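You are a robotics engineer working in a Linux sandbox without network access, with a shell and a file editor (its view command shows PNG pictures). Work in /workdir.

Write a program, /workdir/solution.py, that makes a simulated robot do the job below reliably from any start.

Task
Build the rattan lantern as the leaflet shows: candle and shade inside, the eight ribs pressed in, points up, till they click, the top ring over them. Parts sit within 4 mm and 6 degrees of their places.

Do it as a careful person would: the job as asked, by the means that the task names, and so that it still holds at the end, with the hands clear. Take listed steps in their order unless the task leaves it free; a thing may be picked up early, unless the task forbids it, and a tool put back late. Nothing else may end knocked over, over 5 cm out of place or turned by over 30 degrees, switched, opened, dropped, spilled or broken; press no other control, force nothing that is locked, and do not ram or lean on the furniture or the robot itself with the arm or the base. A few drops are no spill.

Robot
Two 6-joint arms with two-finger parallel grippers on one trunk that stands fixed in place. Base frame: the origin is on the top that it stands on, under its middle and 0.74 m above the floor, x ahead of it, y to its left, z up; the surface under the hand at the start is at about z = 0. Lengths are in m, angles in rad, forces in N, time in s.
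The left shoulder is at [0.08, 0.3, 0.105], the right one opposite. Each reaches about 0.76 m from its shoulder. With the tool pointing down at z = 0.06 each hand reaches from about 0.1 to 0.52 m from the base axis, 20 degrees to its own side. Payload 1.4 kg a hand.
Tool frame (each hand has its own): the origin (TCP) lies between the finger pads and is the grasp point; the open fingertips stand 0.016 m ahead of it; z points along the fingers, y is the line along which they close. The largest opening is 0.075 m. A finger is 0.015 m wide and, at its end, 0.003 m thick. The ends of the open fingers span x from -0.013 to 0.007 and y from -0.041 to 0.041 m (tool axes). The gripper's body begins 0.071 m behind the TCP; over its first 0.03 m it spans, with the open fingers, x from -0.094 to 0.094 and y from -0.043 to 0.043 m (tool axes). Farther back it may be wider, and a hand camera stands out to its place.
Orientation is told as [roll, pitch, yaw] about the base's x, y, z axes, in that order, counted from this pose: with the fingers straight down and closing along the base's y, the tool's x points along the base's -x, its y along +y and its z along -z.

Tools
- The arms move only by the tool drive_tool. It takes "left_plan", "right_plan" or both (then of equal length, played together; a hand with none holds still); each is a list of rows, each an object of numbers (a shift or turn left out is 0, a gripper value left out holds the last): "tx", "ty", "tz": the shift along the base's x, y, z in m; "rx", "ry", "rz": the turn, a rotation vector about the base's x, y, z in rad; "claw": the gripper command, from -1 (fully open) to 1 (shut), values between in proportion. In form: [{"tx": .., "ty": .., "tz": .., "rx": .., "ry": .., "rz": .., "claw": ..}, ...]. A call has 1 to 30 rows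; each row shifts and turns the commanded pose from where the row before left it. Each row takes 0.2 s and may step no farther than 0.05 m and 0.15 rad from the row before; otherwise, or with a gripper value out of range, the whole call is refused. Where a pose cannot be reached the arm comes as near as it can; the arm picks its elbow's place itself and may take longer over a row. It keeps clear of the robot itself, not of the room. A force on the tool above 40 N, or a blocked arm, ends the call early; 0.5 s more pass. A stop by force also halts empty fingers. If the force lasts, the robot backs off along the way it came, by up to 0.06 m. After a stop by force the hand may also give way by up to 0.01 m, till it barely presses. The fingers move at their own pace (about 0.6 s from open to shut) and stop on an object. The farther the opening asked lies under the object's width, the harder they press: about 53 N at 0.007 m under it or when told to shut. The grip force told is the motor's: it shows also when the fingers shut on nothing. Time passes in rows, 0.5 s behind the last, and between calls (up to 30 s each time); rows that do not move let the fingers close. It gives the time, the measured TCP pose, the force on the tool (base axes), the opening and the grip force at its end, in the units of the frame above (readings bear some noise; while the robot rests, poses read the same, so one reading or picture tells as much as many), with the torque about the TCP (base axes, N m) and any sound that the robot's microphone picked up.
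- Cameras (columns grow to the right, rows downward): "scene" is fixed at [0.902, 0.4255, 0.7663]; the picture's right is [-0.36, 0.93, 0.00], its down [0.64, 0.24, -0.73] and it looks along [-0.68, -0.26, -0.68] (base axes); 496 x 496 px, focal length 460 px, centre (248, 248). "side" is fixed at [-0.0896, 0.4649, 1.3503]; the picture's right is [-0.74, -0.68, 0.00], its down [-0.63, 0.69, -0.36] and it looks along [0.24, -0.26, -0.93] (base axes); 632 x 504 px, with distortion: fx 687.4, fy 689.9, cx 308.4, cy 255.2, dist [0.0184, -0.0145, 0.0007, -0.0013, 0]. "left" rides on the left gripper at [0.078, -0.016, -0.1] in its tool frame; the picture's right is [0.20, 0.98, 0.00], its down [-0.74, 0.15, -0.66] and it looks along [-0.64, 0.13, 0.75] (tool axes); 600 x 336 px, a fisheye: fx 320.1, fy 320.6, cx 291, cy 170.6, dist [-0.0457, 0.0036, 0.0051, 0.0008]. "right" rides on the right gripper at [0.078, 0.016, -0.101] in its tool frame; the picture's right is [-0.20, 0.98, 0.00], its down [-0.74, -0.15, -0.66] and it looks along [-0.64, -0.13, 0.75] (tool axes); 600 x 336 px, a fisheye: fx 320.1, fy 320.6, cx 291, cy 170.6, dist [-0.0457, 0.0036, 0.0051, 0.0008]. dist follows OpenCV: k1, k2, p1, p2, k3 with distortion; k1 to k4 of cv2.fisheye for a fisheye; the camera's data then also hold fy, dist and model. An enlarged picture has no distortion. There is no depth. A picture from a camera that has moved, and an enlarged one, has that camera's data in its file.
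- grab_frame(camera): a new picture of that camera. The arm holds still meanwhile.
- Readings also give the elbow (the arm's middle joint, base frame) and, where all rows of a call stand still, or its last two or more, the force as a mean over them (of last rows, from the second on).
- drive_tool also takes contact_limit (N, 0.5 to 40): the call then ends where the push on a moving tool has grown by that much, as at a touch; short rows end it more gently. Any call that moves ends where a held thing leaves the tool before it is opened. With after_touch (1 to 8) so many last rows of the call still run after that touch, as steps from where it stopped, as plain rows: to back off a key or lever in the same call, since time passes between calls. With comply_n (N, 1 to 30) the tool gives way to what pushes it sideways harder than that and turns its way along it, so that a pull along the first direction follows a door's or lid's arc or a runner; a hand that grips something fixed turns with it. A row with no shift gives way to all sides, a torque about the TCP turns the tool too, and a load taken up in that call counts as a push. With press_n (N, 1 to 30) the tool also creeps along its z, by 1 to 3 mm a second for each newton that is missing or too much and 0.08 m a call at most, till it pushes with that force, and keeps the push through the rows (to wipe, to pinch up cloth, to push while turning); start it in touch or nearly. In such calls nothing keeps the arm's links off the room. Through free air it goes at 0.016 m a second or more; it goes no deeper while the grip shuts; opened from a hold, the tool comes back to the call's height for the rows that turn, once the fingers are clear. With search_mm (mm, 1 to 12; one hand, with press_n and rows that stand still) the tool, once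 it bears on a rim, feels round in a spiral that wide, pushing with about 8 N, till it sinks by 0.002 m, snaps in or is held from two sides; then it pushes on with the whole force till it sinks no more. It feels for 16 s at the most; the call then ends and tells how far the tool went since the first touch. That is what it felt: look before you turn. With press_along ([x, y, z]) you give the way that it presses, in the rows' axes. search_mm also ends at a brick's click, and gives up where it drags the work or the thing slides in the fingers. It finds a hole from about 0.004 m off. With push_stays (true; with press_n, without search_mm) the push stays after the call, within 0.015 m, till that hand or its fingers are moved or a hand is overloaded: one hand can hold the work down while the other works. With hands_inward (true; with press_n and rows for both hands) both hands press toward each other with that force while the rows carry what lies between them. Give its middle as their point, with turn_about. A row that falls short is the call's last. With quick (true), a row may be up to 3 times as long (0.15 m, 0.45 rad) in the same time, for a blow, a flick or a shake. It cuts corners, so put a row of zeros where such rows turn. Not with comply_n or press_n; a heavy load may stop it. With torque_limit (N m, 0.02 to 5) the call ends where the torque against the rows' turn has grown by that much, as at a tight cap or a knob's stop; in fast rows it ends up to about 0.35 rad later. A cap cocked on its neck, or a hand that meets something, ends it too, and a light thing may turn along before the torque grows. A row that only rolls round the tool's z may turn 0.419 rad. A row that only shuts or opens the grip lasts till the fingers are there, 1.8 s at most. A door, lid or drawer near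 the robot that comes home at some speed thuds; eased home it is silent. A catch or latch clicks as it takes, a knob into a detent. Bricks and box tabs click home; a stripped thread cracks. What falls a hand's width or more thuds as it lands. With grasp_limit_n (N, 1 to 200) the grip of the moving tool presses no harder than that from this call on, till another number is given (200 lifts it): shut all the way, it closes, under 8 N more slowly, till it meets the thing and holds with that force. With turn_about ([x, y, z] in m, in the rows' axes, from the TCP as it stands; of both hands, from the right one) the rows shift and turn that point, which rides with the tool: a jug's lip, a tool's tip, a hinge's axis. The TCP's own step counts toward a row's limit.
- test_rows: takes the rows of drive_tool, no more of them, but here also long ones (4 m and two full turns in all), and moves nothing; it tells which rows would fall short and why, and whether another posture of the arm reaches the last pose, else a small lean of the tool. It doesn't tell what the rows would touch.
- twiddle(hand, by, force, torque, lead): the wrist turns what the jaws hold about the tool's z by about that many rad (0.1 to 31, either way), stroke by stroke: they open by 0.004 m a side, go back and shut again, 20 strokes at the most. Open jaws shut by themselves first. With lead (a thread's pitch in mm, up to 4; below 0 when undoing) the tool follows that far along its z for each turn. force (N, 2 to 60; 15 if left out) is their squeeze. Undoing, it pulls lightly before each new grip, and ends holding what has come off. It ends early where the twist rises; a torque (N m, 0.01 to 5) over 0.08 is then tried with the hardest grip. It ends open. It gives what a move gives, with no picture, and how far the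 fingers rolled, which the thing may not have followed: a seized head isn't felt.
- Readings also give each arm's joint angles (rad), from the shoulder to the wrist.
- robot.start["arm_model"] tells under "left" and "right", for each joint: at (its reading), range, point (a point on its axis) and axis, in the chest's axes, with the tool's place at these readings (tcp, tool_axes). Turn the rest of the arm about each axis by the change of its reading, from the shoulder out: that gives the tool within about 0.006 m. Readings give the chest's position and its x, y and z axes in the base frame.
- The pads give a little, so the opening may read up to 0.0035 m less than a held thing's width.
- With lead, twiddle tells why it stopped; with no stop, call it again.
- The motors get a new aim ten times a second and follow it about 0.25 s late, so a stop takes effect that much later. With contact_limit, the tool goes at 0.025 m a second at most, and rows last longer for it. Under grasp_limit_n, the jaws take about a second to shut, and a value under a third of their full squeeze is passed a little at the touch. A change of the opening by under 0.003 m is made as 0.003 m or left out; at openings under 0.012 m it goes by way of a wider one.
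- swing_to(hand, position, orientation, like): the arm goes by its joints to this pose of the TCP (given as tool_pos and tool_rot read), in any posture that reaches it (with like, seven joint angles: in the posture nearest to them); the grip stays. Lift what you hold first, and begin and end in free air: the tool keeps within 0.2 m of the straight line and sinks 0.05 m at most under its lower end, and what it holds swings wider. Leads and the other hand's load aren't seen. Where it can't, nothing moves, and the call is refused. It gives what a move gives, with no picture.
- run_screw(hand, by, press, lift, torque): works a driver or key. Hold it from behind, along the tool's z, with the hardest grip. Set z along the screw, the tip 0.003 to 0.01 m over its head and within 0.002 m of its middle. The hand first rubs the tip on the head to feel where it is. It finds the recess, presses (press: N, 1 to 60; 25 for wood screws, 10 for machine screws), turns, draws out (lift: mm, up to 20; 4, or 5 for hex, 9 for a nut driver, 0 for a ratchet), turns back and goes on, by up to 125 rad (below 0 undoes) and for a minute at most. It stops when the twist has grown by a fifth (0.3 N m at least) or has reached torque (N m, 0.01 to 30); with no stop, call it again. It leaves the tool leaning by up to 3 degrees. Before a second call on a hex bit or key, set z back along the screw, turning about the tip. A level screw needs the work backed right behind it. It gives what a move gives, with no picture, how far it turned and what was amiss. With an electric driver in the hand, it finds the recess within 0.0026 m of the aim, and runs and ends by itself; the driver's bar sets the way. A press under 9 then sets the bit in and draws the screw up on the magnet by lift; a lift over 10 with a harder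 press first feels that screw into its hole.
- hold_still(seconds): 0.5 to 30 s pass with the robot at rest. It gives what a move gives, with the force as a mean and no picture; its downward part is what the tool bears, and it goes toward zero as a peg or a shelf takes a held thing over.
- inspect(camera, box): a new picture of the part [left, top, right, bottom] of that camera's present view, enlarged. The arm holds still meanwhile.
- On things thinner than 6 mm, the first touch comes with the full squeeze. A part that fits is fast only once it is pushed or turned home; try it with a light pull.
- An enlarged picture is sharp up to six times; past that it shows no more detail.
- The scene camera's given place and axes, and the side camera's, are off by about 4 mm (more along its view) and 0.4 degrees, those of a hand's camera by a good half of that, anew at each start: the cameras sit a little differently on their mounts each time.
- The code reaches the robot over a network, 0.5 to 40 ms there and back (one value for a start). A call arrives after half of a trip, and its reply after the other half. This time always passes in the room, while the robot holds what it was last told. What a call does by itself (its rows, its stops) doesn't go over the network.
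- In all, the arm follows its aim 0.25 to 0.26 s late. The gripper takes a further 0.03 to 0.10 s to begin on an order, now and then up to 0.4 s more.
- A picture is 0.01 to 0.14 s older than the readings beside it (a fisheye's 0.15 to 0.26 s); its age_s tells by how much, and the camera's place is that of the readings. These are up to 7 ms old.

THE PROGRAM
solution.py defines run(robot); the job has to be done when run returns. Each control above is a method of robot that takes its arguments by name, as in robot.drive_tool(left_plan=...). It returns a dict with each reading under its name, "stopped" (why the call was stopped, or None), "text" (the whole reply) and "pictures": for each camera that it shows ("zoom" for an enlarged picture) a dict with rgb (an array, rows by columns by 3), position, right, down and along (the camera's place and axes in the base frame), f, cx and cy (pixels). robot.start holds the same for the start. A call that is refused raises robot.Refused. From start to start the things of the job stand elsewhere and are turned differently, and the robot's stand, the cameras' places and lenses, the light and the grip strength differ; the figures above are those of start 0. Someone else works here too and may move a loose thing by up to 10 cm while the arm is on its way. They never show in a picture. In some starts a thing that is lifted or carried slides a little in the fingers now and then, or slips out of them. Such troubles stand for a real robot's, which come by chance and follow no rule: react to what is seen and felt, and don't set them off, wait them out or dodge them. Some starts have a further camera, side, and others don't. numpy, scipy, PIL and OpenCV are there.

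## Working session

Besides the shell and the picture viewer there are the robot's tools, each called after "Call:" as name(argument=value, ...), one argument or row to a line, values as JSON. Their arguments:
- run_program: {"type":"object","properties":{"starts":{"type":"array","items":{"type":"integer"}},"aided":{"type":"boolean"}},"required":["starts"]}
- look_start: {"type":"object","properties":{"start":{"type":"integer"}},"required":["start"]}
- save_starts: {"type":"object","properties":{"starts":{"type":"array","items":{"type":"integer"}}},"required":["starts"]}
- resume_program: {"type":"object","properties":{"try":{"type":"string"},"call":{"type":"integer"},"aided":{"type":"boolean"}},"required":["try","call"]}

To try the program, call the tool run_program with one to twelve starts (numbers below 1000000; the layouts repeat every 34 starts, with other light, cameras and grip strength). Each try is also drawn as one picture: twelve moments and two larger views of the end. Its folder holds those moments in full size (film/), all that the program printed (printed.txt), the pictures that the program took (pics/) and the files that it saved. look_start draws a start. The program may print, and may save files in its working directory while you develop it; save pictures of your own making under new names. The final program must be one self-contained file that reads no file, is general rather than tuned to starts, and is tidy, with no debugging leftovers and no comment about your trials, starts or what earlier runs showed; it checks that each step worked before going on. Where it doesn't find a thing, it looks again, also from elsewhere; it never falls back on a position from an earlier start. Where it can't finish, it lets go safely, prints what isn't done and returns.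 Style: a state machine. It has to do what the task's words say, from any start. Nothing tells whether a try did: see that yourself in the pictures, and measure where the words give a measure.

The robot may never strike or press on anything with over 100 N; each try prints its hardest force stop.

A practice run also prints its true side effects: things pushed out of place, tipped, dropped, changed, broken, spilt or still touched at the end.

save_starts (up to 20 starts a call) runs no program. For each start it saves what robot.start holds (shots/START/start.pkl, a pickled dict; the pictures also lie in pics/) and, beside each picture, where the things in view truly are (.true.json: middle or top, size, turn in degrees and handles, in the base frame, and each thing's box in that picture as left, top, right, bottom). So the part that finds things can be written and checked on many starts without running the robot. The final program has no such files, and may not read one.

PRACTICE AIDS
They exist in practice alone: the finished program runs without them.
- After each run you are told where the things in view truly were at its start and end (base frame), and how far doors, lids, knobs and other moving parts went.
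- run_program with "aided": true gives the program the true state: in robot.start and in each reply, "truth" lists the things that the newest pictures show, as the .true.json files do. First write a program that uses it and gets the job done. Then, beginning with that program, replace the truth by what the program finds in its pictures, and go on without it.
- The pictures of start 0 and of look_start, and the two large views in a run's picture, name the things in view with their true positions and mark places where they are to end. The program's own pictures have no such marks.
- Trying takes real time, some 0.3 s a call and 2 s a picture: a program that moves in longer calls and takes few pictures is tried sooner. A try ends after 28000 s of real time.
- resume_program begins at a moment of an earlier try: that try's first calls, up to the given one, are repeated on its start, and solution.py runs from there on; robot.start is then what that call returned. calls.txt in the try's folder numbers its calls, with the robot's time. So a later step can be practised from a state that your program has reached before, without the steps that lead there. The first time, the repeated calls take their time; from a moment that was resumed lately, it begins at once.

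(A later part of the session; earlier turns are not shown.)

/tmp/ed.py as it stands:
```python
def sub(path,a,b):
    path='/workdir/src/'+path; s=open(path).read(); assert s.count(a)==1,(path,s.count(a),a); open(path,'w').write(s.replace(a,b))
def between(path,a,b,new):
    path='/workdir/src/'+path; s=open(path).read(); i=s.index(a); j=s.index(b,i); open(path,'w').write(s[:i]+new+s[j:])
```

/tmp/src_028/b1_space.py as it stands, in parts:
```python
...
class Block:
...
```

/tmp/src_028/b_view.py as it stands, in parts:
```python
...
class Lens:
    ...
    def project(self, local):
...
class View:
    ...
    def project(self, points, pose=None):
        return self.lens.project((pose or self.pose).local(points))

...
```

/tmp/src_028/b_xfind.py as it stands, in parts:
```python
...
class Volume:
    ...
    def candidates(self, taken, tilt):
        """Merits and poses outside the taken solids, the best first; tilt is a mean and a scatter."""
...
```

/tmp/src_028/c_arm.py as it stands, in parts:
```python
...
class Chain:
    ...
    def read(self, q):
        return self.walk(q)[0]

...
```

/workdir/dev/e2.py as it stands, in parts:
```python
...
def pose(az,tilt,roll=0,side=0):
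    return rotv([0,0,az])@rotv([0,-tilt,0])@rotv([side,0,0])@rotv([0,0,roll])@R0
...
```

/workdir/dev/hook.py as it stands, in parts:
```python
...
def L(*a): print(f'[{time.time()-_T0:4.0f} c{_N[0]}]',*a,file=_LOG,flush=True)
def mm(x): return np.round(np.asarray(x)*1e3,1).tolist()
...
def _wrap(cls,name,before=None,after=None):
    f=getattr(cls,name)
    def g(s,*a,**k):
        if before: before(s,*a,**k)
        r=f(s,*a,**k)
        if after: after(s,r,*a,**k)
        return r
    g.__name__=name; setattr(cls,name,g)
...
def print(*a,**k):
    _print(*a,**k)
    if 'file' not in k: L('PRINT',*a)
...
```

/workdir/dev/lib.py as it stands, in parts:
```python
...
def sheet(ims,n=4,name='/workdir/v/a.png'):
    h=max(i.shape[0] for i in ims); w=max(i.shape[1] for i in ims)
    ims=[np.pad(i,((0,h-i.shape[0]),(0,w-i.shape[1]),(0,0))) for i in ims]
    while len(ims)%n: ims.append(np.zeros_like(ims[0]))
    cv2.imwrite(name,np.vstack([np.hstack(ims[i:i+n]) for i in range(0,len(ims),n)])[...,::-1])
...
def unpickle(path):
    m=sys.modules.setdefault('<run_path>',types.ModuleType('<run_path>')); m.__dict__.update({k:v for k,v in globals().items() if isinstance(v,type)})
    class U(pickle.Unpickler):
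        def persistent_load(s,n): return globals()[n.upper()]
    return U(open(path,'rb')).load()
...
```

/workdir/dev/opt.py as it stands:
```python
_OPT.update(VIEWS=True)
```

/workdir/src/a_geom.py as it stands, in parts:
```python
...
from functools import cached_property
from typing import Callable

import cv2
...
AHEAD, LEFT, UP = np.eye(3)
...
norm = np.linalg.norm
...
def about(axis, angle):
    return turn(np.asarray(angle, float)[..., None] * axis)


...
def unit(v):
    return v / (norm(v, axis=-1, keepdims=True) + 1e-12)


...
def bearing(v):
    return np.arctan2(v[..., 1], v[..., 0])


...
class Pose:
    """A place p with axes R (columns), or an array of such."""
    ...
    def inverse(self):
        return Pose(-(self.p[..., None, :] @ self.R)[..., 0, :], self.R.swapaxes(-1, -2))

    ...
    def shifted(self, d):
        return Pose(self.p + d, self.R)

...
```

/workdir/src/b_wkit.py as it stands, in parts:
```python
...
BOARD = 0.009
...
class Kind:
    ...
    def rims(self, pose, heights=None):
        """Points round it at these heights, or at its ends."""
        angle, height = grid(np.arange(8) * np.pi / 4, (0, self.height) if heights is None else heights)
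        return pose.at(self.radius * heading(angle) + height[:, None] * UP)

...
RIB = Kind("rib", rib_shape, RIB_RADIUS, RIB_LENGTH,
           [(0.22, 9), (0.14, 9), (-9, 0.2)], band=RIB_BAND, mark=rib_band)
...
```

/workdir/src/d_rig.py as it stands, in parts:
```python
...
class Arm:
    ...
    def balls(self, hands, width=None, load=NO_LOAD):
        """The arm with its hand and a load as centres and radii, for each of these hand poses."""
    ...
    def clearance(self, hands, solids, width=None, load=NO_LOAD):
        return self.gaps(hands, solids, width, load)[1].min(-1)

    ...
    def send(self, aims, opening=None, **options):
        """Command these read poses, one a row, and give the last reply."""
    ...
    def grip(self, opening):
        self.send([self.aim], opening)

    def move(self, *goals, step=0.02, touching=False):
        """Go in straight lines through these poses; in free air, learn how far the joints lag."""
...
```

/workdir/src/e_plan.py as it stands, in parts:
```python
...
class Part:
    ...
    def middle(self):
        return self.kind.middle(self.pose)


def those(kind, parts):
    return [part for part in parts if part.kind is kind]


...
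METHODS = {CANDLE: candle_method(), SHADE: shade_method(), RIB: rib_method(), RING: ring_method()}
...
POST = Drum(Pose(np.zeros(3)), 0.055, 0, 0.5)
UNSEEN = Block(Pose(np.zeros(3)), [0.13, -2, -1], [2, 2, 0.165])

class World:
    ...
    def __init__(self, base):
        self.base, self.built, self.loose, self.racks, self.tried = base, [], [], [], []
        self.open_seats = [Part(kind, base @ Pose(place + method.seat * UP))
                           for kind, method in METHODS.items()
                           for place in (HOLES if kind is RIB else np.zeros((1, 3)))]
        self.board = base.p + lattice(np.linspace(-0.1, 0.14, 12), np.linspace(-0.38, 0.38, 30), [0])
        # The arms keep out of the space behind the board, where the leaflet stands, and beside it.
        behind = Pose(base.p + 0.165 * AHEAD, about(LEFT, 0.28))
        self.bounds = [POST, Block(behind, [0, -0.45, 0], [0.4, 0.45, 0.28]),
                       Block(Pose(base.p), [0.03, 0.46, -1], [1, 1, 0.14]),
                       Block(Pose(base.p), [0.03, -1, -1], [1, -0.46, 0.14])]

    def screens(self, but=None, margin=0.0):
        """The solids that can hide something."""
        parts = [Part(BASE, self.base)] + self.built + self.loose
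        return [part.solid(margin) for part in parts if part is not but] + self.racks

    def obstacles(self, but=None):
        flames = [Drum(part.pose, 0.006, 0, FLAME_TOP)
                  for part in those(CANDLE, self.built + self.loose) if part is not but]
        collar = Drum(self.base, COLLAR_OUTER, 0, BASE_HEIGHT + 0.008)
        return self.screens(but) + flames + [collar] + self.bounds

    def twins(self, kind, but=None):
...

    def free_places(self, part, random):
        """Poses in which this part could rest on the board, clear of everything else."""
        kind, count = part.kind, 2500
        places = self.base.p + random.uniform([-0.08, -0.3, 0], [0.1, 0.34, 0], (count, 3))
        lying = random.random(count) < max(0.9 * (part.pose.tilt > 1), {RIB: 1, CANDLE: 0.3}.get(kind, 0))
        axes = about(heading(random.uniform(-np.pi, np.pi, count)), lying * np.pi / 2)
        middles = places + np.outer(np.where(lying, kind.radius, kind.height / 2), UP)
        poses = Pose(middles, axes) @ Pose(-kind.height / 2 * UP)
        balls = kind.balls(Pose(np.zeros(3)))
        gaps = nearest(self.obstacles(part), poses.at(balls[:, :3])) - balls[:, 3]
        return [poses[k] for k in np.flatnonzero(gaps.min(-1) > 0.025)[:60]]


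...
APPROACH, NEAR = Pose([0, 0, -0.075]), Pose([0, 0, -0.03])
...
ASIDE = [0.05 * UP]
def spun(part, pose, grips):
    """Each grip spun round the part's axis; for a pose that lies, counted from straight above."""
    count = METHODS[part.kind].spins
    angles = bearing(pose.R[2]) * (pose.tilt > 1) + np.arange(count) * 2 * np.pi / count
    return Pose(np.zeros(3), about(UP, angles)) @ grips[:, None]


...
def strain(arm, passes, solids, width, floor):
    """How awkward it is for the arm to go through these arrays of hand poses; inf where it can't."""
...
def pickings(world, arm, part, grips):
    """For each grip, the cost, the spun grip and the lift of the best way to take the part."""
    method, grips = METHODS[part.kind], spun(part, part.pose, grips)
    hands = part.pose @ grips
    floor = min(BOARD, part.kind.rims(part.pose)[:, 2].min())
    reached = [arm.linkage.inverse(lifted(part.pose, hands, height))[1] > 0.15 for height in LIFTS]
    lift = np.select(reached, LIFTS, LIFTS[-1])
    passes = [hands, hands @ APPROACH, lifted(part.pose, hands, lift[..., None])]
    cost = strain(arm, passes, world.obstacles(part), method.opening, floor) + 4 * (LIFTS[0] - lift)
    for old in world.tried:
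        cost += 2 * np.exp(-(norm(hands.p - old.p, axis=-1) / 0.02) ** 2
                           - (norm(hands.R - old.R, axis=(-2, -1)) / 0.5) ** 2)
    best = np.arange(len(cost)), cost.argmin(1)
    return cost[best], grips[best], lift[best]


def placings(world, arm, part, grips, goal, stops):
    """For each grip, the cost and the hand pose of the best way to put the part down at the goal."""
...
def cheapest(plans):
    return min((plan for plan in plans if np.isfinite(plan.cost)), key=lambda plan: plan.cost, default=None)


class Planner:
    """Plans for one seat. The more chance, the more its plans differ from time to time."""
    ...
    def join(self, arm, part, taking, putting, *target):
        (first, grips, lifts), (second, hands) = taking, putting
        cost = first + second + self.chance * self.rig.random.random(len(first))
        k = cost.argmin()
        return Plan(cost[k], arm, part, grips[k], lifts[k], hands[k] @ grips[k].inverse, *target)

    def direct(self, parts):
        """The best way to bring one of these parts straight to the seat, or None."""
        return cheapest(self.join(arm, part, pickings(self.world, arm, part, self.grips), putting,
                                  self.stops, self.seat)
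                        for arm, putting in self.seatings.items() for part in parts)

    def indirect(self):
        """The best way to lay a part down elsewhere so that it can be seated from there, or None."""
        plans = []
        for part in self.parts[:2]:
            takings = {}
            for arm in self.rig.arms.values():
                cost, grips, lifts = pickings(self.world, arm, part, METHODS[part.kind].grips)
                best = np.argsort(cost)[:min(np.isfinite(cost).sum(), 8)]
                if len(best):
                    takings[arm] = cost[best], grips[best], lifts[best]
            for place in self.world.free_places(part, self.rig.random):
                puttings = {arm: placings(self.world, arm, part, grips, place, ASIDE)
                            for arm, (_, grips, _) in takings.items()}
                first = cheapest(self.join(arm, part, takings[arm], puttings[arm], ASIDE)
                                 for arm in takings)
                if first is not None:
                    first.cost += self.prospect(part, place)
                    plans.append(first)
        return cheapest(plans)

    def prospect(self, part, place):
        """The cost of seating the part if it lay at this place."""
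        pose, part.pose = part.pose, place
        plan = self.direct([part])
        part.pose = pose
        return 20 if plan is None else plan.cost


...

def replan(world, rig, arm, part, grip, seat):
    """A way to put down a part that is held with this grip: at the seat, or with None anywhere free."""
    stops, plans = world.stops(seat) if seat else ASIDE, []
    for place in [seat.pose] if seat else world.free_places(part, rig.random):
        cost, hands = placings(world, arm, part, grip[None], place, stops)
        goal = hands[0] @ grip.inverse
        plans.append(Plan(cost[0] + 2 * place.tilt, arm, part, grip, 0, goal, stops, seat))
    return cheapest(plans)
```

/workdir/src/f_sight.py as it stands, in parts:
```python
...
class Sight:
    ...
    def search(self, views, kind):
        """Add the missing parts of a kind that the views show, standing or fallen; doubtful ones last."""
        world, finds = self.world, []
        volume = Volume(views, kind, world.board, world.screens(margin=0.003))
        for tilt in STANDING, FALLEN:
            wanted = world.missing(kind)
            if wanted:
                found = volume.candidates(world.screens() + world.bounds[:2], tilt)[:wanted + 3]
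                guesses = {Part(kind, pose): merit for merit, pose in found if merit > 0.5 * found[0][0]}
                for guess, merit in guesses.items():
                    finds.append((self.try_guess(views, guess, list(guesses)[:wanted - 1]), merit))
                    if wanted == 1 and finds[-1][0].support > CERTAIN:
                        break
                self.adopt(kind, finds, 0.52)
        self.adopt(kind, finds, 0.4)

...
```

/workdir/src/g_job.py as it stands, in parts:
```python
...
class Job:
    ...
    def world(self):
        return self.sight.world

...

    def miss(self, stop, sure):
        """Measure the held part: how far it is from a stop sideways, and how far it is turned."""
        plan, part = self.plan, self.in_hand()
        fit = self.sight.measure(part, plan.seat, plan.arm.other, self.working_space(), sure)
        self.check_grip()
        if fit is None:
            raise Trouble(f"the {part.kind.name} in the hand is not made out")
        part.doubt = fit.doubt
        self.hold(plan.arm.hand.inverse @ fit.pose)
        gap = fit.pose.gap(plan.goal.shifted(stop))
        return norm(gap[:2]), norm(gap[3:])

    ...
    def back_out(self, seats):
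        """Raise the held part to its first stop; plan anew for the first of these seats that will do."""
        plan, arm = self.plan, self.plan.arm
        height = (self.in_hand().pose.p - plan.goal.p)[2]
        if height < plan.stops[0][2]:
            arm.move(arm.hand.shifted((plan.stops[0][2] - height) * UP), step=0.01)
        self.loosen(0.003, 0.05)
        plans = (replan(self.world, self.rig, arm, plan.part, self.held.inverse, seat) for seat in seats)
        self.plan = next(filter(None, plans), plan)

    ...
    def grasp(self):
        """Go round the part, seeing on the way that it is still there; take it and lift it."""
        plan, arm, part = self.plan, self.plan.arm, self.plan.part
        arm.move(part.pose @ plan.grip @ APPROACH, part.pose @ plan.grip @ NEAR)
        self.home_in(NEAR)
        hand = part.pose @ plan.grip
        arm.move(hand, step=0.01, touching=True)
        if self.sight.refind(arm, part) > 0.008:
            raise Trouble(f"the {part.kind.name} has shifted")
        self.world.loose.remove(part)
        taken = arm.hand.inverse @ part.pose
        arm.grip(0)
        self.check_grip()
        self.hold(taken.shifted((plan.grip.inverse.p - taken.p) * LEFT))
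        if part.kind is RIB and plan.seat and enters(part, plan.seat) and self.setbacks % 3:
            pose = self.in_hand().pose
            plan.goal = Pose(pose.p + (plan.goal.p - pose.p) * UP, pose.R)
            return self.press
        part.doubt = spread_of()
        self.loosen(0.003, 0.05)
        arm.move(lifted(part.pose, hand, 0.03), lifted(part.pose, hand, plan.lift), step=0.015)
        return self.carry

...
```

```bash
cd /workdir && python3 - <<'E'
exec(open('/tmp/ed.py').read())
between('e_plan.py','        # The arms keep out','    def screens','''
    def backdrop(self, shift=0.0):
        """The space behind the board, where the leaflet stands."""
        front = Pose(self.base.p + BACKDROP * AHEAD + shift, about(LEFT, 0.28))
        return Block(front, [0, -0.45, 0], [0.4, 0.45, 0.28])

''')
sub('e_plan.py','''    def obstacles(self, but=None):
''','''    def obstacles(self, but=None, leeway=0.0):
        """All that the arms keep clear of; that includes the space behind the board and beside it."""
''')
sub('e_plan.py','''        return self.screens(but) + flames + [collar] + self.bounds
''','''        sides = [Block(Pose(self.base.p), [0.03, y, -1], [1, y + 0.6, 0.14]) for y in (-1.06, 0.46)]
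        return self.screens(but) + flames + sides + [collar, POST, self.backdrop(leeway * AHEAD)]
''')
sub('e_plan.py','''UNSEEN = ''','''BACKDROP = 0.165
UNSEEN = ''')
sub('e_plan.py','''    """For each grip, the cost, the spun grip and the lift of the best way to take the part."""
''','''    """For each grip, the cost, the spun grip and the lift of the best way to take the part.

    Where a part has rolled behind the board, a finger may go there too.
    """
''')
sub('e_plan.py','''    floor = min(BOARD, part.kind.rims(part.pose)[:, 2].min())
''','''    rims = part.kind.rims(part.pose)
    floor = min(BOARD, rims[:, 2].min())
    solids = world.obstacles(part, max(0, rims[:, 0].max() + 0.018 - world.base.p[0] - BACKDROP))
''')
sub('e_plan.py','strain(arm, passes, world.obstacles(part), method.opening, floor)','strain(arm, passes, solids, method.opening, floor)')
sub('f_sight.py','''                found = volume.candidates(world.screens() + world.bounds[:2], tilt)[:wanted + 3]
''','''                taken = world.screens() + [POST, world.backdrop(0.012 * UP)]
                found = volume.candidates(taken, tilt)[:wanted + 3]
''')
E
sed -n 104,135p src/e_plan.py
cat > /tmp/p1.py <<'E'
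exec(open('/workdir/dev/lib.py').read())
job,_,_=unpickle('runs/029_start139/st_502_choose.pkl')
W=job.world; rib=those(RIB,W.loose); print([(r.pose.p,r.pose.z) for r in rib])
t=time.time(); pl=Planner(W,job.rig,rib,W.open_seats[0],0)
for p in pl.direct(rib),pl.indirect():
    if p: h=rib[0].pose@p.grip; print(p.cost,p.arm.side,p.grip.p,np.degrees(p.grip.tilt),h.p,h.z,p.lift,p.goal.p,p.goal.z)
    else: print(None)
print(time.time()-t)
E
python3 /tmp/p1.py
```

```text
    """The base, the parts that are built in, those that lie about, and what stands round them.

    tried lists the hand poses with which a part was to be taken; a second try had better differ.
    """

    def __init__(self, base):
        self.base, self.built, self.loose, self.racks, self.tried = base, [], [], [], []
        self.open_seats = [Part(kind, base @ Pose(place + method.seat * UP))
                           for kind, method in METHODS.items()
                           for place in (HOLES if kind is RIB else np.zeros((1, 3)))]
        self.board = base.p + lattice(np.linspace(-0.1, 0.14, 12), np.linspace(-0.38, 0.38, 30), [0])

    def backdrop(self, shift=0.0):
        """The space behind the board, where the leaflet stands."""
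        front = Pose(self.base.p + BACKDROP * AHEAD + shift, about(LEFT, 0.28))
        return Block(front, [0, -0.45, 0], [0.4, 0.45, 0.28])

    def screens(self, but=None, margin=0.0):
        """The solids that can hide something."""
        parts = [Part(BASE, self.base)] + self.built + self.loose
        return [part.solid(margin) for part in parts if part is not but] + self.racks

    def obstacles(self, but=None, leeway=0.0):
        """All that the arms keep clear of; that includes the space behind the board and beside it."""
        flames = [Drum(part.pose, 0.006, 0, FLAME_TOP)
                  for part in those(CANDLE, self.built + self.loose) if part is not but]
        collar = Drum(self.base, COLLAR_OUTER, 0, BASE_HEIGHT + 0.008)
        sides = [Block(Pose(self.base.p), [0.03, y, -1], [1, y + 0.6, 0.14]) for y in (-1.06, 0.46)]
        return self.screens(but) + flames + sides + [collar, POST, self.backdrop(leeway * AHEAD)]

    def twins(self, kind, but=None):
        return [part.solid(0.002) for part in those(kind, self.built + self.loose) if part is not but]
[(array([ 0.5 , -0.15,  0.01]), array([-0.01,  1.  , -0.01]))]
None
None
1.05305814743042
```

```bash
cd /workdir && cat > /tmp/p2.py <<'E'
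exec(open('/workdir/dev/lib.py').read())
job,_,_=unpickle('runs/029_start139/st_502_choose.pkl')
W=job.world; part=those(RIB,W.loose)[0]; arm=job.rig.arms['right']; m=METHODS[RIB]
grips=spun(part,part.pose,m.grips); hands=part.pose@grips
rims=RIB.rims(part.pose); floor=min(BOARD,rims[:,2].min()); lee=max(0, rims[:, 0].max() + 0.018 - W.base.p[0] - BACKDROP); print(floor,lee,W.base.p)
room=arm.linkage.inverse(hands)[1]; room2=arm.linkage.inverse(hands@APPROACH)[1]; room3=arm.linkage.inverse(hands.shifted(.05*UP))[1]
for i in range(len(room)):
  for j in (0,1,2,3,4,32,33,34,35):
    if min(room[i,j],room2[i,j],room3[i,j])>.1:
        h=hands[i,j]; c,r=arm.balls(h,m.opening); ht=c[:,2]-r-floor
        print(i,j,h.p,h.z,'room %.2f'%room[i,j],'back %.1f'%(1e3*arm.clearance(h,[W.backdrop(lee*AHEAD)],m.opening)),'rest %.1f'%(1e3*arm.clearance(h,W.screens(part),m.opening)),'fing %.1f other %.1f'%(1e3*ht[9:49].min(),1e3*np.r_[ht[:9],ht[49:]].min()))
E
python3 /tmp/p2.py | awk '$NF>8' | head -70
```

```text
15 32 [ 0.49 -0.13  0.02] [ 0.64 -0.   -0.77] room 0.20 back 8.2 rest 22.6 fing -9.1 other 42.6
15 33 [ 0.49 -0.13  0.02] [ 0.5  -0.   -0.87] room 0.19 back 6.1 rest 39.0 fing -6.9 other 56.1
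15 34 [ 0.49 -0.13  0.02] [ 0.34 -0.   -0.94] room 0.18 back 4.5 rest 54.9 fing -4.2 other 67.7
15 35 [ 0.5  -0.13  0.02] [ 0.17 -0.01 -0.98] room 0.19 back -2.1 rest 66.8 fing -1.3 other 77.0
18 0 [ 0.5  -0.13  0.02] [-0.    0.42 -0.91] room 0.34 back -45.5 rest 68.9 fing 2.2 other 42.4
18 32 [ 0.49 -0.13  0.02] [ 0.58  0.42 -0.7 ] room 0.35 back 8.7 rest 24.7 fing -8.8 other 11.1
18 33 [ 0.49 -0.13  0.02] [ 0.45  0.42 -0.79] room 0.34 back 6.5 rest 38.2 fing -6.5 other 20.4
18 34 [ 0.49 -0.13  0.02] [ 0.31  0.42 -0.85] room 0.33 back 4.8 rest 50.1 fing -3.8 other 28.9
18 35 [ 0.5  -0.13  0.02] [ 0.15  0.42 -0.9 ] room 0.33 back -17.4 rest 59.6 fing -0.9 other 36.3
19 0 [ 0.5  -0.08  0.02] [-0.    0.42 -0.91] room 0.22 back -42.8 rest 68.9 fing 1.8 other 42.0
19 32 [ 0.49 -0.08  0.02] [ 0.58  0.42 -0.7 ] room 0.25 back 8.8 rest 23.7 fing -9.1 other 10.7
19 33 [ 0.49 -0.08  0.02] [ 0.45  0.42 -0.79] room 0.23 back 6.7 rest 37.2 fing -6.8 other 20.0
19 34 [ 0.49 -0.08  0.02] [ 0.31  0.42 -0.85] room 0.22 back 4.9 rest 50.5 fing -4.2 other 28.5
19 35 [ 0.5  -0.08  0.02] [ 0.15  0.42 -0.9 ] room 0.21 back -14.2 rest 59.6 fing -1.2 other 35.9
20 0 [ 0.5  -0.03  0.02] [-0.    0.42 -0.91] room 0.10 back -39.5 rest 68.8 fing 1.5 other 41.7
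20 32 [ 0.49 -0.03  0.02] [ 0.58  0.42 -0.7 ] room 0.16 back 9.0 rest 21.3 fing -9.5 other 10.3
20 33 [ 0.49 -0.03  0.02] [ 0.45  0.42 -0.79] room 0.13 back 6.8 rest 34.9 fing -7.2 other 19.6
20 34 [ 0.49 -0.03  0.02] [ 0.31  0.42 -0.85] room 0.11 back 5.1 rest 49.5 fing -4.5 other 28.1
20 35 [ 0.5  -0.03  0.02] [ 0.15  0.42 -0.9 ] room 0.10 back -10.6 rest 59.5 fing -1.6 other 35.6
```

```bash
cd /workdir && python3 - <<'E'
exec(open('/workdir/dev/lib.py').read())
vs,W=unpickle('runs/029_start139/views_502.pkl'); ims=[]
for v in vs:
    if v.name not in('scene','side'): continue
    im=cv2.resize(v.rgb,None,fx=2,fy=2)
    for lean,col in((.28,(255,0,0)),(.45,(0,255,0)),(.6,(0,200,255))):
        for y in(-.142,.278):
            a=np.array([.5025,y,0]); b=a+.265*np.array([np.tan(lean),0,1]); uv=v.project(np.linspace(a,b,10))*2
            cv2.polylines(im,[np.int32(uv)],False,col,1)
    ims.append(im[:900,:1000])
sheet(ims[-2:],2)
E
```

```text
(no output)
```

View /workdir/v/a.png

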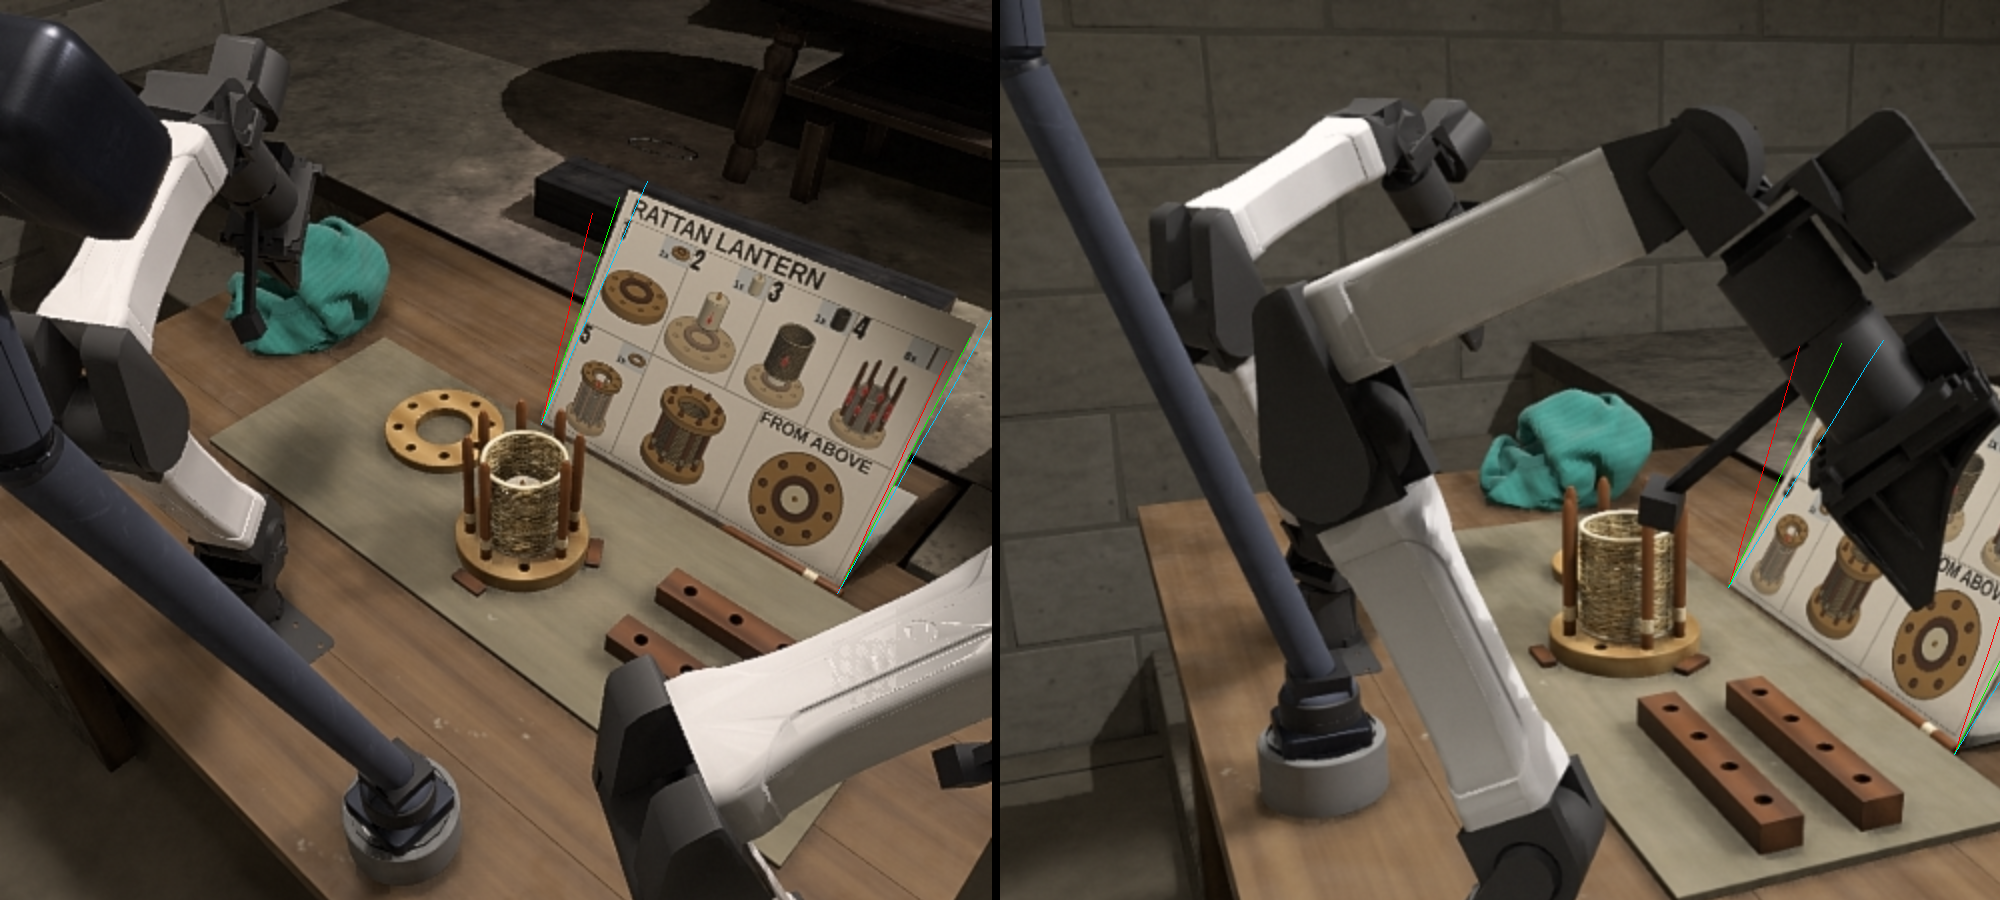

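```bash
cd /workdir && sed -i 's/about(LEFT, 0.28))/about(LEFT, 0.45))/' src/e_plan.py && python3 /tmp/p1.py && python3 /tmp/p2.py | awk '$NF>8' | head -30
```

```text
[(array([ 0.5 , -0.15,  0.01]), array([-0.01,  1.  , -0.01]))]
None
23.309754769344664 right [-0.   -0.01  0.02] 65.00000000005696 [ 0.5  -0.13  0.02] [ 0.15  0.42 -0.9 ] 0.12 [0.26 0.05 0.01] [ 1.  -0.1  0. ]
1.1631639003753662
15 32 [ 0.49 -0.13  0.02] [ 0.64 -0.   -0.77] room 0.20 back 9.1 rest 22.6 fing -9.1 other 42.6
15 33 [ 0.49 -0.13  0.02] [ 0.5  -0.   -0.87] room 0.19 back 6.6 rest 39.0 fing -6.9 other 56.1
15 34 [ 0.49 -0.13  0.02] [ 0.34 -0.   -0.94] room 0.18 back 4.5 rest 54.9 fing -4.2 other 67.7
15 35 [ 0.5  -0.13  0.02] [ 0.17 -0.01 -0.98] room 0.19 back 3.7 rest 66.8 fing -1.3 other 77.0
18 0 [ 0.5  -0.13  0.02] [-0.    0.42 -0.91] room 0.34 back -19.6 rest 68.9 fing 2.2 other 42.4
18 32 [ 0.49 -0.13  0.02] [ 0.58  0.42 -0.7 ] room 0.35 back 9.5 rest 24.7 fing -8.8 other 11.1
18 33 [ 0.49 -0.13  0.02] [ 0.45  0.42 -0.79] room 0.34 back 7.0 rest 38.2 fing -6.5 other 20.4
18 34 [ 0.49 -0.13  0.02] [ 0.31  0.42 -0.85] room 0.33 back 4.9 rest 50.1 fing -3.8 other 28.9
18 35 [ 0.5  -0.13  0.02] [ 0.15  0.42 -0.9 ] room 0.33 back 3.8 rest 59.6 fing -0.9 other 36.3
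19 0 [ 0.5  -0.08  0.02] [-0.    0.42 -0.91] room 0.22 back -16.6 rest 68.9 fing 1.8 other 42.0
19 32 [ 0.49 -0.08  0.02] [ 0.58  0.42 -0.7 ] room 0.25 back 9.6 rest 23.7 fing -9.1 other 10.7
19 33 [ 0.49 -0.08  0.02] [ 0.45  0.42 -0.79] room 0.23 back 7.1 rest 37.2 fing -6.8 other 20.0
19 34 [ 0.49 -0.08  0.02] [ 0.31  0.42 -0.85] room 0.22 back 5.0 rest 50.5 fing -4.2 other 28.5
19 35 [ 0.5  -0.08  0.02] [ 0.15  0.42 -0.9 ] room 0.21 back 4.1 rest 59.6 fing -1.2 other 35.9
20 0 [ 0.5  -0.03  0.02] [-0.    0.42 -0.91] room 0.10 back -13.0 rest 68.8 fing 1.5 other 41.7
20 32 [ 0.49 -0.03  0.02] [ 0.58  0.42 -0.7 ] room 0.16 back 9.7 rest 21.3 fing -9.5 other 10.3
20 33 [ 0.49 -0.03  0.02] [ 0.45  0.42 -0.79] room 0.13 back 7.2 rest 34.9 fing -7.2 other 19.6
20 34 [ 0.49 -0.03  0.02] [ 0.31  0.42 -0.85] room 0.11 back 5.1 rest 49.5 fing -4.5 other 28.1
20 35 [ 0.5  -0.03  0.02] [ 0.15  0.42 -0.9 ] room 0.10 back 4.5 rest 59.5 fing -1.6 other 35.6
```

```bash
cd /workdir && cat > /tmp/p3.py <<'E'
exec(open('/workdir/dev/lib.py').read())
job,_,_=unpickle('runs/029_start139/st_502_choose.pkl')
W=job.world; rib=those(RIB,W.loose); part=rib[0]
pl=Planner(W,job.rig,rib,W.open_seats[0],0)
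for a,(c,h) in pl.seatings.items(): print(a.side,c)
ps=W.free_places(part,job.rig.random); print(len(ps))
arm=job.rig.arms['right']
cost, grips, lifts = pickings(W, arm, part, METHODS[RIB].grips); best = np.argsort(cost)[:min(np.isfinite(cost).sum(), 8)]; print(best,cost[best])
for p in ps:
    c=placings(W,arm,part,grips[best],p,ASIDE)[0]
    print(RIB.middle(p),'%4.0f'%np.degrees(bearing(p.z)),c.min().round(1),round(pl.prospect(part,p),1))
E
python3 /tmp/p3.py
```

```text
left [4.   3.26 2.98 2.88 2.68 2.61 2.6  2.55 2.45 3.29 3.28 3.48]
right [ inf  inf  inf 1.78 1.66 1.57 1.77 1.91 1.98 1.6  1.86 2.19]
60
[18 24 19 28 15 27] [2.6  2.68 2.69 2.7  2.85 3.46]
[0.3  0.48 0.01]    8 inf 20
[0.27 0.49 0.01]  126 inf 4.1
[0.25 0.42 0.01]  -90 inf 4.3
[0.31 0.45 0.01] -134 inf 20
[0.26 0.46 0.01]   15 inf 20
[0.38 0.47 0.01]    9 inf 20
[0.28 0.43 0.01] -131 inf 20
[0.26 0.44 0.01]  -77 inf 4.1
[0.37 0.49 0.01]  167 inf 4.3
[0.26 0.27 0.01]   -3 inf 5.9
[0.27 0.39 0.01]   81 inf 6.0
[0.25 0.33 0.01]  -38 inf 20
[0.26 0.36 0.01] -119 inf 5.0
[0.28 0.44 0.01] -146 inf 20
[0.36 0.46 0.01]   12 inf 20
[0.25 0.31 0.01]  -96 inf 20
[0.35 0.05 0.01] -162 inf 4.9
[0.25 0.32 0.01]  -40 inf 20
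[0.27 0.47 0.01]   10 inf 20
[0.25 0.49 0.01]  -51 inf 4.1
[0.26 0.44 0.01] -157 inf 20
[0.36 0.49 0.01]   -2 inf 20
[0.27 0.43 0.01]  106 inf 4.1
[0.28 0.32 0.01]   78 inf 4.6
[0.37 0.49 0.01] -178 inf 20
[0.36 0.04 0.01]    5 0.6 20
[0.35 0.04 0.01]  -11 0.8 20
[0.3  0.49 0.01]   16 inf 20
[0.38 0.03 0.01]    1 0.4 20
[0.28 0.47 0.01]   38 inf 20
[0.3  0.48 0.01]   63 inf 20
[0.34 0.47 0.01]    9 inf 20
[0.24 0.25 0.01]   12 inf 6.2
[0.27 0.38 0.01]   83 inf 4.1
[0.25 0.45 0.01] -174 inf 20
[0.26 0.06 0.01]  159 0.4 4.8
[0.38 0.48 0.01] -144 inf 20
[0.26 0.05 0.01]  -29 0.4 20
[0.26 0.42 0.01] -113 inf 4.8
[0.25 0.36 0.01]  -77 inf 20
[0.32 0.48 0.01]   71 inf 20
[0.24 0.42 0.01]   38 inf 4.5
[0.37 0.47 0.01]  162 inf 4.1
[0.32 0.44 0.01]   30 inf 20
[0.25 0.33 0.01]  -38 inf 20
[0.3  0.4  0.01] -131 inf 5.7
[0.32 0.45 0.01]   34 inf 20
[0.25 0.47 0.01]   61 inf 20
[0.25 0.37 0.01]   91 inf 4.1
[0.28 0.44 0.01] -128 inf 20
[0.26 0.33 0.01]  -88 inf 20
[0.31 0.46 0.01] -146 inf 20
[0.27 0.38 0.01]  -73 inf 20
[0.26 0.3  0.01]  146 inf 20
[0.27 0.45 0.01]  -86 inf 4.3
[0.34 0.49 0.01]   32 inf 20
[0.25 0.25 0.01] -165 inf 20
[0.26 0.42 0.01]   97 inf 4.1
[0.35 0.47 0.01] -124 inf 20
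[0.28 0.44 0.01]  -82 inf 4.7
```

```bash
cd /workdir && python3 - <<'E'
exec(open('/tmp/ed.py').read())
sub('e_plan.py','''    def free_places(self, part, random):
        """Poses in which this part could rest on the board, clear of everything else."""
        kind, count = part.kind, 2500
        places = self.base.p + random.uniform([-0.08, -0.3, 0], [0.1, 0.34, 0], (count, 3))
''','''    def free_places(self, part, arm):
        """Poses near this arm in which the part could rest on the board, clear of everything else."""
        kind, random = part.kind, arm.rig.random
        places = self.base.p + random.uniform([-0.08, -0.3, 0], [0.1, 0.34, 0], (8000, 3))
        places = places[np.argsort(norm(places - arm.foot, axis=1) > 0.52, kind="stable")[:4000]]
        count = len(places)
''')
between('e_plan.py','        plans = []\n        for part in self.parts[:2]:','    def prospect','''        plans = []
        for part, arm in product(self.parts[:2], self.rig.arms.values()):
            cost, grips, lifts = pickings(self.world, arm, part, METHODS[part.kind].grips)
            best = np.argsort(cost)[:min(np.isfinite(cost).sum(), 8)]
            for place in self.world.free_places(part, arm) if len(best) else []:
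                putting = placings(self.world, arm, part, grips[best], place, ASIDE)
                plans.append(self.join(arm, part, (cost[best], grips[best], lifts[best]), putting, ASIDE))
                if np.isfinite(plans[-1].cost):
                    plans[-1].cost += self.prospect(part, place)
        return cheapest(plans)

''')
sub('e_plan.py','world.free_places(part, rig.random)','world.free_places(part, arm)')
sub('e_plan.py','def replan(world, rig, arm, part, grip, seat):','def replan(world, arm, part, grip, seat):')
sub('g_job.py','replan(self.world, self.rig, arm,','replan(self.world, arm,')
sub('a_geom.py','from typing import Callable\n','from itertools import product\nfrom typing import Callable\n')
E
python3 /tmp/p1.py; echo "_OPT.update(VIEWS=True,RESUME='/workdir/runs/029_start139/st_502_choose.pkl')" > dev/opt.py; ./build.sh dev/hook.py; sed -n 500,503p runs/029_start139/calls.txt
```

```text
[(array([ 0.5 , -0.15,  0.01]), array([-0.01,  1.  , -0.01]))]
None
6.93207268748701 right [-0.   -0.01  0.02] 90.00000000007297 [ 0.5  -0.13  0.02] [ 0.17 -0.01 -0.98] 0.12 [0.19 0.11 0.01] [ 0.83 -0.56  0.  ]
2.1665751934051514
500 912.2 s drive_tool
501 912.2 s grab_frame
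502 912.2 s grab_frame
503 921.5 s drive_tool
```

Call:
resume_program(
  try="029_start139",
  call=502,
)

```text
start 139: the program ran to its end; ended at 1528 s after 254 calls; force stops 0; side effects: none; picture: runs/030_start139/film.png
truly, at the start (base frame, m): battery candle middle [0.262, 0.383, 0.047], turned 55.0 degrees; woven shade middle [0.28, 0.586, 0.058], turned 90.0 degrees; top ring middle [0.395, 0.345, 0.017], turned -90.0 degrees; cane rib middle [0.285, -0.04, 0.084], turned -90.0 degrees; cane rib middle [0.285, -0.095, 0.084], turned -90.0 degrees; cane rib middle [0.285, -0.15, 0.084], turned -90.0 degrees; cane rib middle [0.285, -0.205, 0.084], turned -90.0 degrees; cane rib middle [0.37, -0.04, 0.084], turned -90.0 degrees; cane rib middle [0.37, -0.095, 0.084], turned -90.0 degrees; cane rib middle [0.37, -0.15, 0.084], turned -90.0 degrees; cane rib middle [0.37, -0.205, 0.084], turned -90.0 degrees; lantern base middle [0.32, 0.15, 0.024], turned -90.0 degrees; lantern work board middle [0.34, 0.15, 0.018], turned -90.0 degrees; leaflet middle [0.599, 0.068, 0.133], turned -90.0 degrees; teal work t-shirt middle [0.466, 0.698, 0.046], its own corners (two of the hem, then the upper outer ends) [[0.509, 0.797, 0.002], [0.49, 0.765, 0.002], [0.426, 0.795, 0.031], [0.44, 0.794, 0.004]], the middle of its top edge [0.445, 0.64, 0.079], 12% lying open
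truly, at the end (base frame, m): battery candle middle [0.321, 0.152, 0.069], turned -27.0 degrees; woven shade middle [0.322, 0.151, 0.084], turned 22.0 degrees; top ring middle [0.394, 0.346, 0.017], turned -90.0 degrees; cane rib middle [0.264, 0.153, 0.092], turned -78.0 degrees; cane rib middle [0.32, 0.094, 0.092], turned -132.0 degrees; cane rib middle [0.378, 0.15, 0.092], turned -10.0 degrees; cane rib middle [0.36, 0.11, 0.092], turned -49.0 degrees; cane rib middle [0.281, 0.193, 0.092], turned -78.0 degrees; cane rib middle [0.322, 0.208, 0.092], turned -15.0 degrees; cane rib middle [0.362, 0.191, 0.092], turned -54.0 degrees; cane rib middle [0.504, -0.071, 0.006], turned 0.0 degrees; lantern base middle [0.321, 0.151, 0.024], turned -91.0 degrees; lantern work board middle [0.339, 0.151, 0.018], turned -90.0 degrees; teal work t-shirt middle [0.466, 0.698, 0.046], its own corners (two of the hem, then the upper outer ends) [[0.509, 0.797, 0.002], [0.49, 0.765, 0.002], [0.426, 0.795, 0.031], [0.44, 0.794, 0.004]], the middle of its top edge [0.445, 0.64, 0.079], 12% lying open
grasp: the rib is not in the fingers
approach: the rib is not where it was seen
grasp: the rib is not in the fingers
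grasp: the rib is not in the fingers
grasp: the rib is not in the fingers
grasp: the rib is not in the fingers
approach: the rib is not where it was seen
approach: the rib is not where it was seen
grasp: the rib is not in the fingers
approach: the rib is not where it was seen
grasp: the rib is not in the fingers
Not done: rib, ring
677 s, 756 calls
```

```bash
cd /workdir && grep -v "rightness" runs/030_start139/log.txt | awk '/STATE approach/{p=1} /STATE survey/{p=0} p' | grep -v " tr " | cut -c1-200 | head -75
```

```text
[ 303 c502] STATE approach rib right w3.4
[ 306 c504]    f1 rib 0.52 ri48/93 at [501.8, -146.3, 5.8] d [3.2, 0.2, -2.5] tilt [-0.7, 57.3] sd [0.6, 0.5, 0.5, 6.4]
[ 306 c504]    f2 rib 0.48 ri44/93 at [502.4, -146.9, 5.3] d [3.9, -0.3, -3.0] tilt [-0.6, 57.3] sd [0.6, 0.6, 0.5, 9.1]
[ 306 c504]   refind True 3.6
[ 309 c507]    f3 rib 0.89 ri66/74 at [496.1, -145.2, 2.7] d [-5.7, 1.1, -3.1] tilt [-0.6, 57.3] sd [0.4, 0.4, 1.1, 9.1]
[ 309 c507]    f4 rib 0.86 ri64/74 at [495.9, -145.1, 2.7] d [-5.8, 1.2, -3.1] tilt [-0.6, 57.3] sd [0.4, 0.4, 1.1, 17.3]
[ 309 c507]   refind False 6.3
[ 310 c508]    mv r err [0.0, -0.5, 0.1] lag [-0.9, 2.9, -2.6, 1.3, -5.4, -5.8] F [2.4, -0.3, 0.1] 
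[ 311 c509]    f5 rib 0.93 ri68/73 at [494.6, -143.9, 1.9] d [-1.4, 1.3, -0.8] tilt [-0.5, 57.3] sd [0.4, 0.4, 1.1, 10.7]
[ 311 c509]    f6 rib 0.92 ri67/73 at [494.6, -143.8, 2.0] d [-1.5, 1.4, -0.6] tilt [-0.5, 57.3] sd [0.4, 0.4, 1.1, 17.7]
[ 311 c509]   refind False 2.1
[ 311 c509] STATE grasp rib right w32.3
[ 312 c510]    mv r err [-0.3, 0.9, 1.9] lag [-1.6, 4.5, -0.7, -1.1, -3.3, -3.9] F [-2.2, -0.7, 0.9] 
[ 312 c511]    f7 rib 0.87 ri67/77 at [495.5, -142.2, 0.4] d [0.9, 1.7, -1.5] tilt [-1.0, 57.3] sd [0.4, 0.5, 1.0, 10.8]
[ 313 c511]    f8 rib 0.92 ri71/77 at [495.5, -142.1, 0.9] d [0.8, 1.8, -1.0] tilt [-1.0, 57.3] sd [0.4, 0.5, 1.1, 15.1]
[ 313 c511]   refind False 2.5
[ 314 c512]    mv r err [1.2, 1.4, 12.6] lag [-1.6, 4.5, -0.7, -1.1, -3.3, -3.9] F [-2.8, -1.0, 5.2] 
[ 314 c513]    f9 rib 0.85 ri72/85 at [495.4, -140.5, 0.8] d [-0.1, 1.7, 0.4] tilt [-1.0, 57.3] sd [0.4, 0.4, 0.8, 8.5]
[ 315 c513]    f10 rib 0.87 ri74/85 at [495.4, -140.4, 0.9] d [-0.1, 1.8, 0.5] tilt [-1.0, 57.3] sd [0.4, 0.4, 0.9, 9.9]
[ 315 c513]   refind False 1.7
[ 315 c514] PRINT grasp: the rib is not in the fingers
[ 315 c514] STATE recover rib right w0.0
[ 317 c516]    mv r err [1.5, -0.4, -2.4] lag [-0.2, 3.0, -6.0, 5.4, -1.7, -3.5] F [-1.0, 0.1, -0.9] 
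[ 347 c531] STATE approach rib left w3.0
[ 354 c533]    f21 rib 0.41 le39/95 at [504.7, -148.2, 8.9] d [1.2, -3.6, 3.4] tilt [-1.8, 57.3] sd [0.6, 0.4, 0.5, 7.2]
[ 354 c533]    f22 rib 0.44 le40/92 at [504.8, -150.2, 8.8] d [1.3, -5.6, 3.3] tilt [2.1, 57.2] sd [0.9, 0.5, 0.7, 14.1]
[ 354 c533] PRINT approach: the rib is not where it was seen
[ 354 c533] STATE recover rib left w3.0
[ 355 c535]    mv l err [0.5, -0.5, -1.7] lag [-0.7, 2.9, -11.1, 10.5, -1.8, 1.8] F [-1.6, 1.6, -2.7] 
[ 386 c551] STATE approach rib right w4.2
[ 393 c553]    f36 rib 0.82 ri76/93 at [500.7, -144.7, 3.8] d [0.9, 0.9, -5.5] tilt [-1.1, 57.3] sd [0.5, 0.4, 0.5, 6.8]
[ 393 c553]    f37 rib 0.83 ri77/93 at [500.7, -144.6, 3.8] d [0.9, 1.0, -5.5] tilt [-1.3, 57.3] sd [0.5, 0.5, 0.5, 9.1]
[ 394 c553]   refind True 5.7
[ 396 c556]    f38 rib 0.79 ri73/92 at [498.6, -144.9, 2.8] d [-2.1, -0.2, -0.9] tilt [-0.6, 57.3] sd [0.4, 0.4, 0.8, 9.3]
[ 396 c556]    f39 rib 0.82 ri75/92 at [498.5, -144.6, 5.1] d [-2.2, 0.1, 1.3] tilt [-0.5, 57.3] sd [0.4, 0.4, 1.0, 12.8]
[ 396 c556]   refind False 1.8
[ 396 c556] STATE grasp rib right w31.9
[ 397 c557]    mv r err [1.6, -0.5, 1.2] lag [2.0, 0.4, 0.7, 2.5, 2.1, -2.4] F [-1.0, -0.6, -0.9] 
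[ 398 c558]    f40 rib 0.80 ri73/92 at [498.3, -141.6, 1.2] d [-0.4, 3.3, -1.7] tilt [-0.7, 57.3] sd [0.4, 0.4, 0.7, 9.7]
[ 398 c558]    f41 rib 0.76 ri70/92 at [498.4, -141.5, 0.9] d [-0.3, 3.4, -2.0] tilt [-0.7, 57.3] sd [0.4, 0.4, 0.9, 14.4]
[ 398 c558]   refind False 3.8
[ 399 c559]    mv r err [1.1, -0.6, 11.9] lag [2.0, 0.4, 0.7, 2.5, 2.1, -2.4] F [-1.2, -11.8, 18.0] 
[ 399 c560]    f42 rib 0.83 ri53/65 at [497.9, -139.4, 1.0] d [-0.3, 2.1, -0.2] tilt [-0.8, 57.3] sd [0.4, 0.4, 0.8, 11.5]
[ 400 c560]    f43 rib 0.82 ri53/65 at [498.0, -139.3, 0.9] d [-0.3, 2.2, -0.3] tilt [-0.9, 57.3] sd [0.4, 0.4, 1.3, 20.8]
[ 400 c560]   refind False 2.2
[ 400 c561] PRINT grasp: the rib is not in the fingers
[ 400 c561] STATE recover rib right w0.0
[ 402 c563]    mv r err [1.3, 0.2, -0.4] lag [-0.2, -7.0, 12.5, -6.1, -4.4, -6.9] F [0.4, 0.0, -1.1] 
[ 429 c580] STATE approach rib right w4.2
[ 435 c582]    f53 rib 0.70 ri65/93 at [504.8, -142.9, 3.3] d [0.2, 1.5, -2.2] tilt [-0.7, 57.3] sd [0.5, 0.4, 0.5, 7.1]
[ 435 c582]    f54 rib 0.72 ri67/93 at [504.8, -142.8, 3.2] d [0.3, 1.6, -2.3] tilt [-1.0, 57.3] sd [0.5, 0.4, 0.5, 10.0]
[ 435 c582]   refind True 2.7
[ 439 c585]    f55 rib 0.91 ri64/70 at [502.2, -141.1, 3.3] d [-2.5, 1.8, 0.1] tilt [-0.3, 57.3] sd [0.4, 0.9, 1.2, 5.1]
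[ 439 c585]    f56 rib 0.84 ri59/70 at [502.2, -140.0, 2.0] d [-2.5, 2.9, -1.2] tilt [-0.3, 57.3] sd [0.4, 1.3, 1.6, 6.7]
[ 439 c585]   refind False 2.7
[ 439 c585] STATE grasp rib right w31.9
[ 439 c586]    mv r err [1.0, 0.5, 4.0] lag [2.5, -8.2, 25.0, -18.5, 7.7, -2.8] F [0.9, 0.6, 0.4] 
[ 440 c587]    f57 rib 0.84 ri63/75 at [501.3, -138.5, 1.9] d [-0.9, 2.6, -1.5] tilt [-0.6, 57.3] sd [0.4, 1.0, 1.1, 4.9]
[ 440 c587]    f58 rib 0.83 ri62/75 at [501.4, -137.7, 1.1] d [-0.8, 3.3, -2.2] tilt [-0.6, 57.3] sd [0.4, 1.2, 1.3, 6.0]
[ 441 c587]   refind False 3.2
[ 441 c588]    mv r err [-0.8, -4.1, 8.4] lag [2.5, -8.2, 25.0, -18.5, 7.7, -2.8] F [0.8, -4.0, 15.1] 
[ 442 c589]    f59 rib 0.76 ri62/82 at [501.0, -137.1, 1.0] d [-0.3, 1.4, -0.9] tilt [-0.8, 57.3] sd [0.4, 0.9, 0.9, 4.2]
[ 442 c589]    f60 rib 0.74 ri61/83 at [501.1, -136.5, 0.2] d [-0.2, 2.0, -1.6] tilt [-0.8, 57.3] sd [0.4, 1.0, 1.0, 4.8]
[ 442 c589]   refind False 1.6
[ 443 c590] PRINT grasp: the rib is not in the fingers
[ 443 c590] STATE recover rib right w0.0
[ 445 c592]    mv r err [1.0, 0.4, -3.4] lag [0.8, -12.9, 24.9, -18.3, 2.7, -1.6] F [1.9, 0.5, 1.0] 
[ 469 c608] STATE approach rib right w4.2
[ 473 c610]    f68 rib 0.67 ri62/93 at [506.1, -143.7, 3.9] d [2.3, 0.6, -3.2] tilt [-1.0, 57.3] sd [0.5, 0.4, 0.5, 6.4]
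[ 473 c610]    f69 rib 0.71 ri66/93 at [506.2, -143.5, 3.7] d [2.4, 0.8, -3.3] tilt [-1.6, 57.3] sd [0.5, 0.4, 0.5, 9.3]
[ 473 c610]   refind True 3.3
[ 476 c613]    f70 rib 0.74 ri68/92 at [503.5, -140.4, 3.5] d [-2.7, 3.3, -0.5] tilt [-0.3, 57.3] sd [0.4, 1.0, 1.0, 3.9]
[ 476 c613]    f71 rib 0.75 ri69/92 at [503.5, -138.9, 2.2] d [-2.6, 4.7, -1.7] tilt [-0.4, 57.3] sd [0.4, 1.2, 1.1, 4.6]
[ 476 c613]   refind False 3.8
[ 476 c613] STATE grasp rib right w31.9
```

```bash
cd /workdir && python3 - <<'E'
exec(open('/tmp/ed.py').read())
sub('g_job.py','''        arm.move(hand, step=0.01, touching=True)
        if self.sight.refind''','''        arm.move(hand, step=0.01, touching=True)
        if part.kind is RIB and part.pose.tilt > 1 and arm.hand.p[2] - hand.p[2] > 0.005:
            hand = self.slip_off_edge(hand)
        if self.sight.refind''')
sub('g_job.py','''    def miss(self, stop, sure):''','''    def slip_off_edge(self, hand):
        """Beside the board, draw in the finger that stands on its edge; give the hand's new goal."""
        arm, across = self.plan.arm, unit(hand.R[:, 1] * [1, 1, 0])
        shift = 0.0065 * across * np.sign(across @ (hand.p - self.world.base.p))
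        arm.send([arm.aim.shifted(shift)] * 3, METHODS[RIB].opening - 0.013)
        return hand.shifted(shift)

    def miss(self, stop, sure):''')
E
cat >> dev/hook.py <<'E'
_wrap(Job,'slip_off_edge',None,lambda s,r,h: L('  edge err',mm(s.plan.arm.hand.p-r.p),mm(s.plan.arm.width)))
E
echo "_OPT.update(VIEWS=True,RESUME='/workdir/runs/029_start139/st_502_choose.pkl',STOP=lambda j,n: n=='choose' and len(j.world.open_seats)==1 or j.setbacks>5)" > dev/opt.py; ./build.sh dev/hook.py
```

```text
(no output)
```

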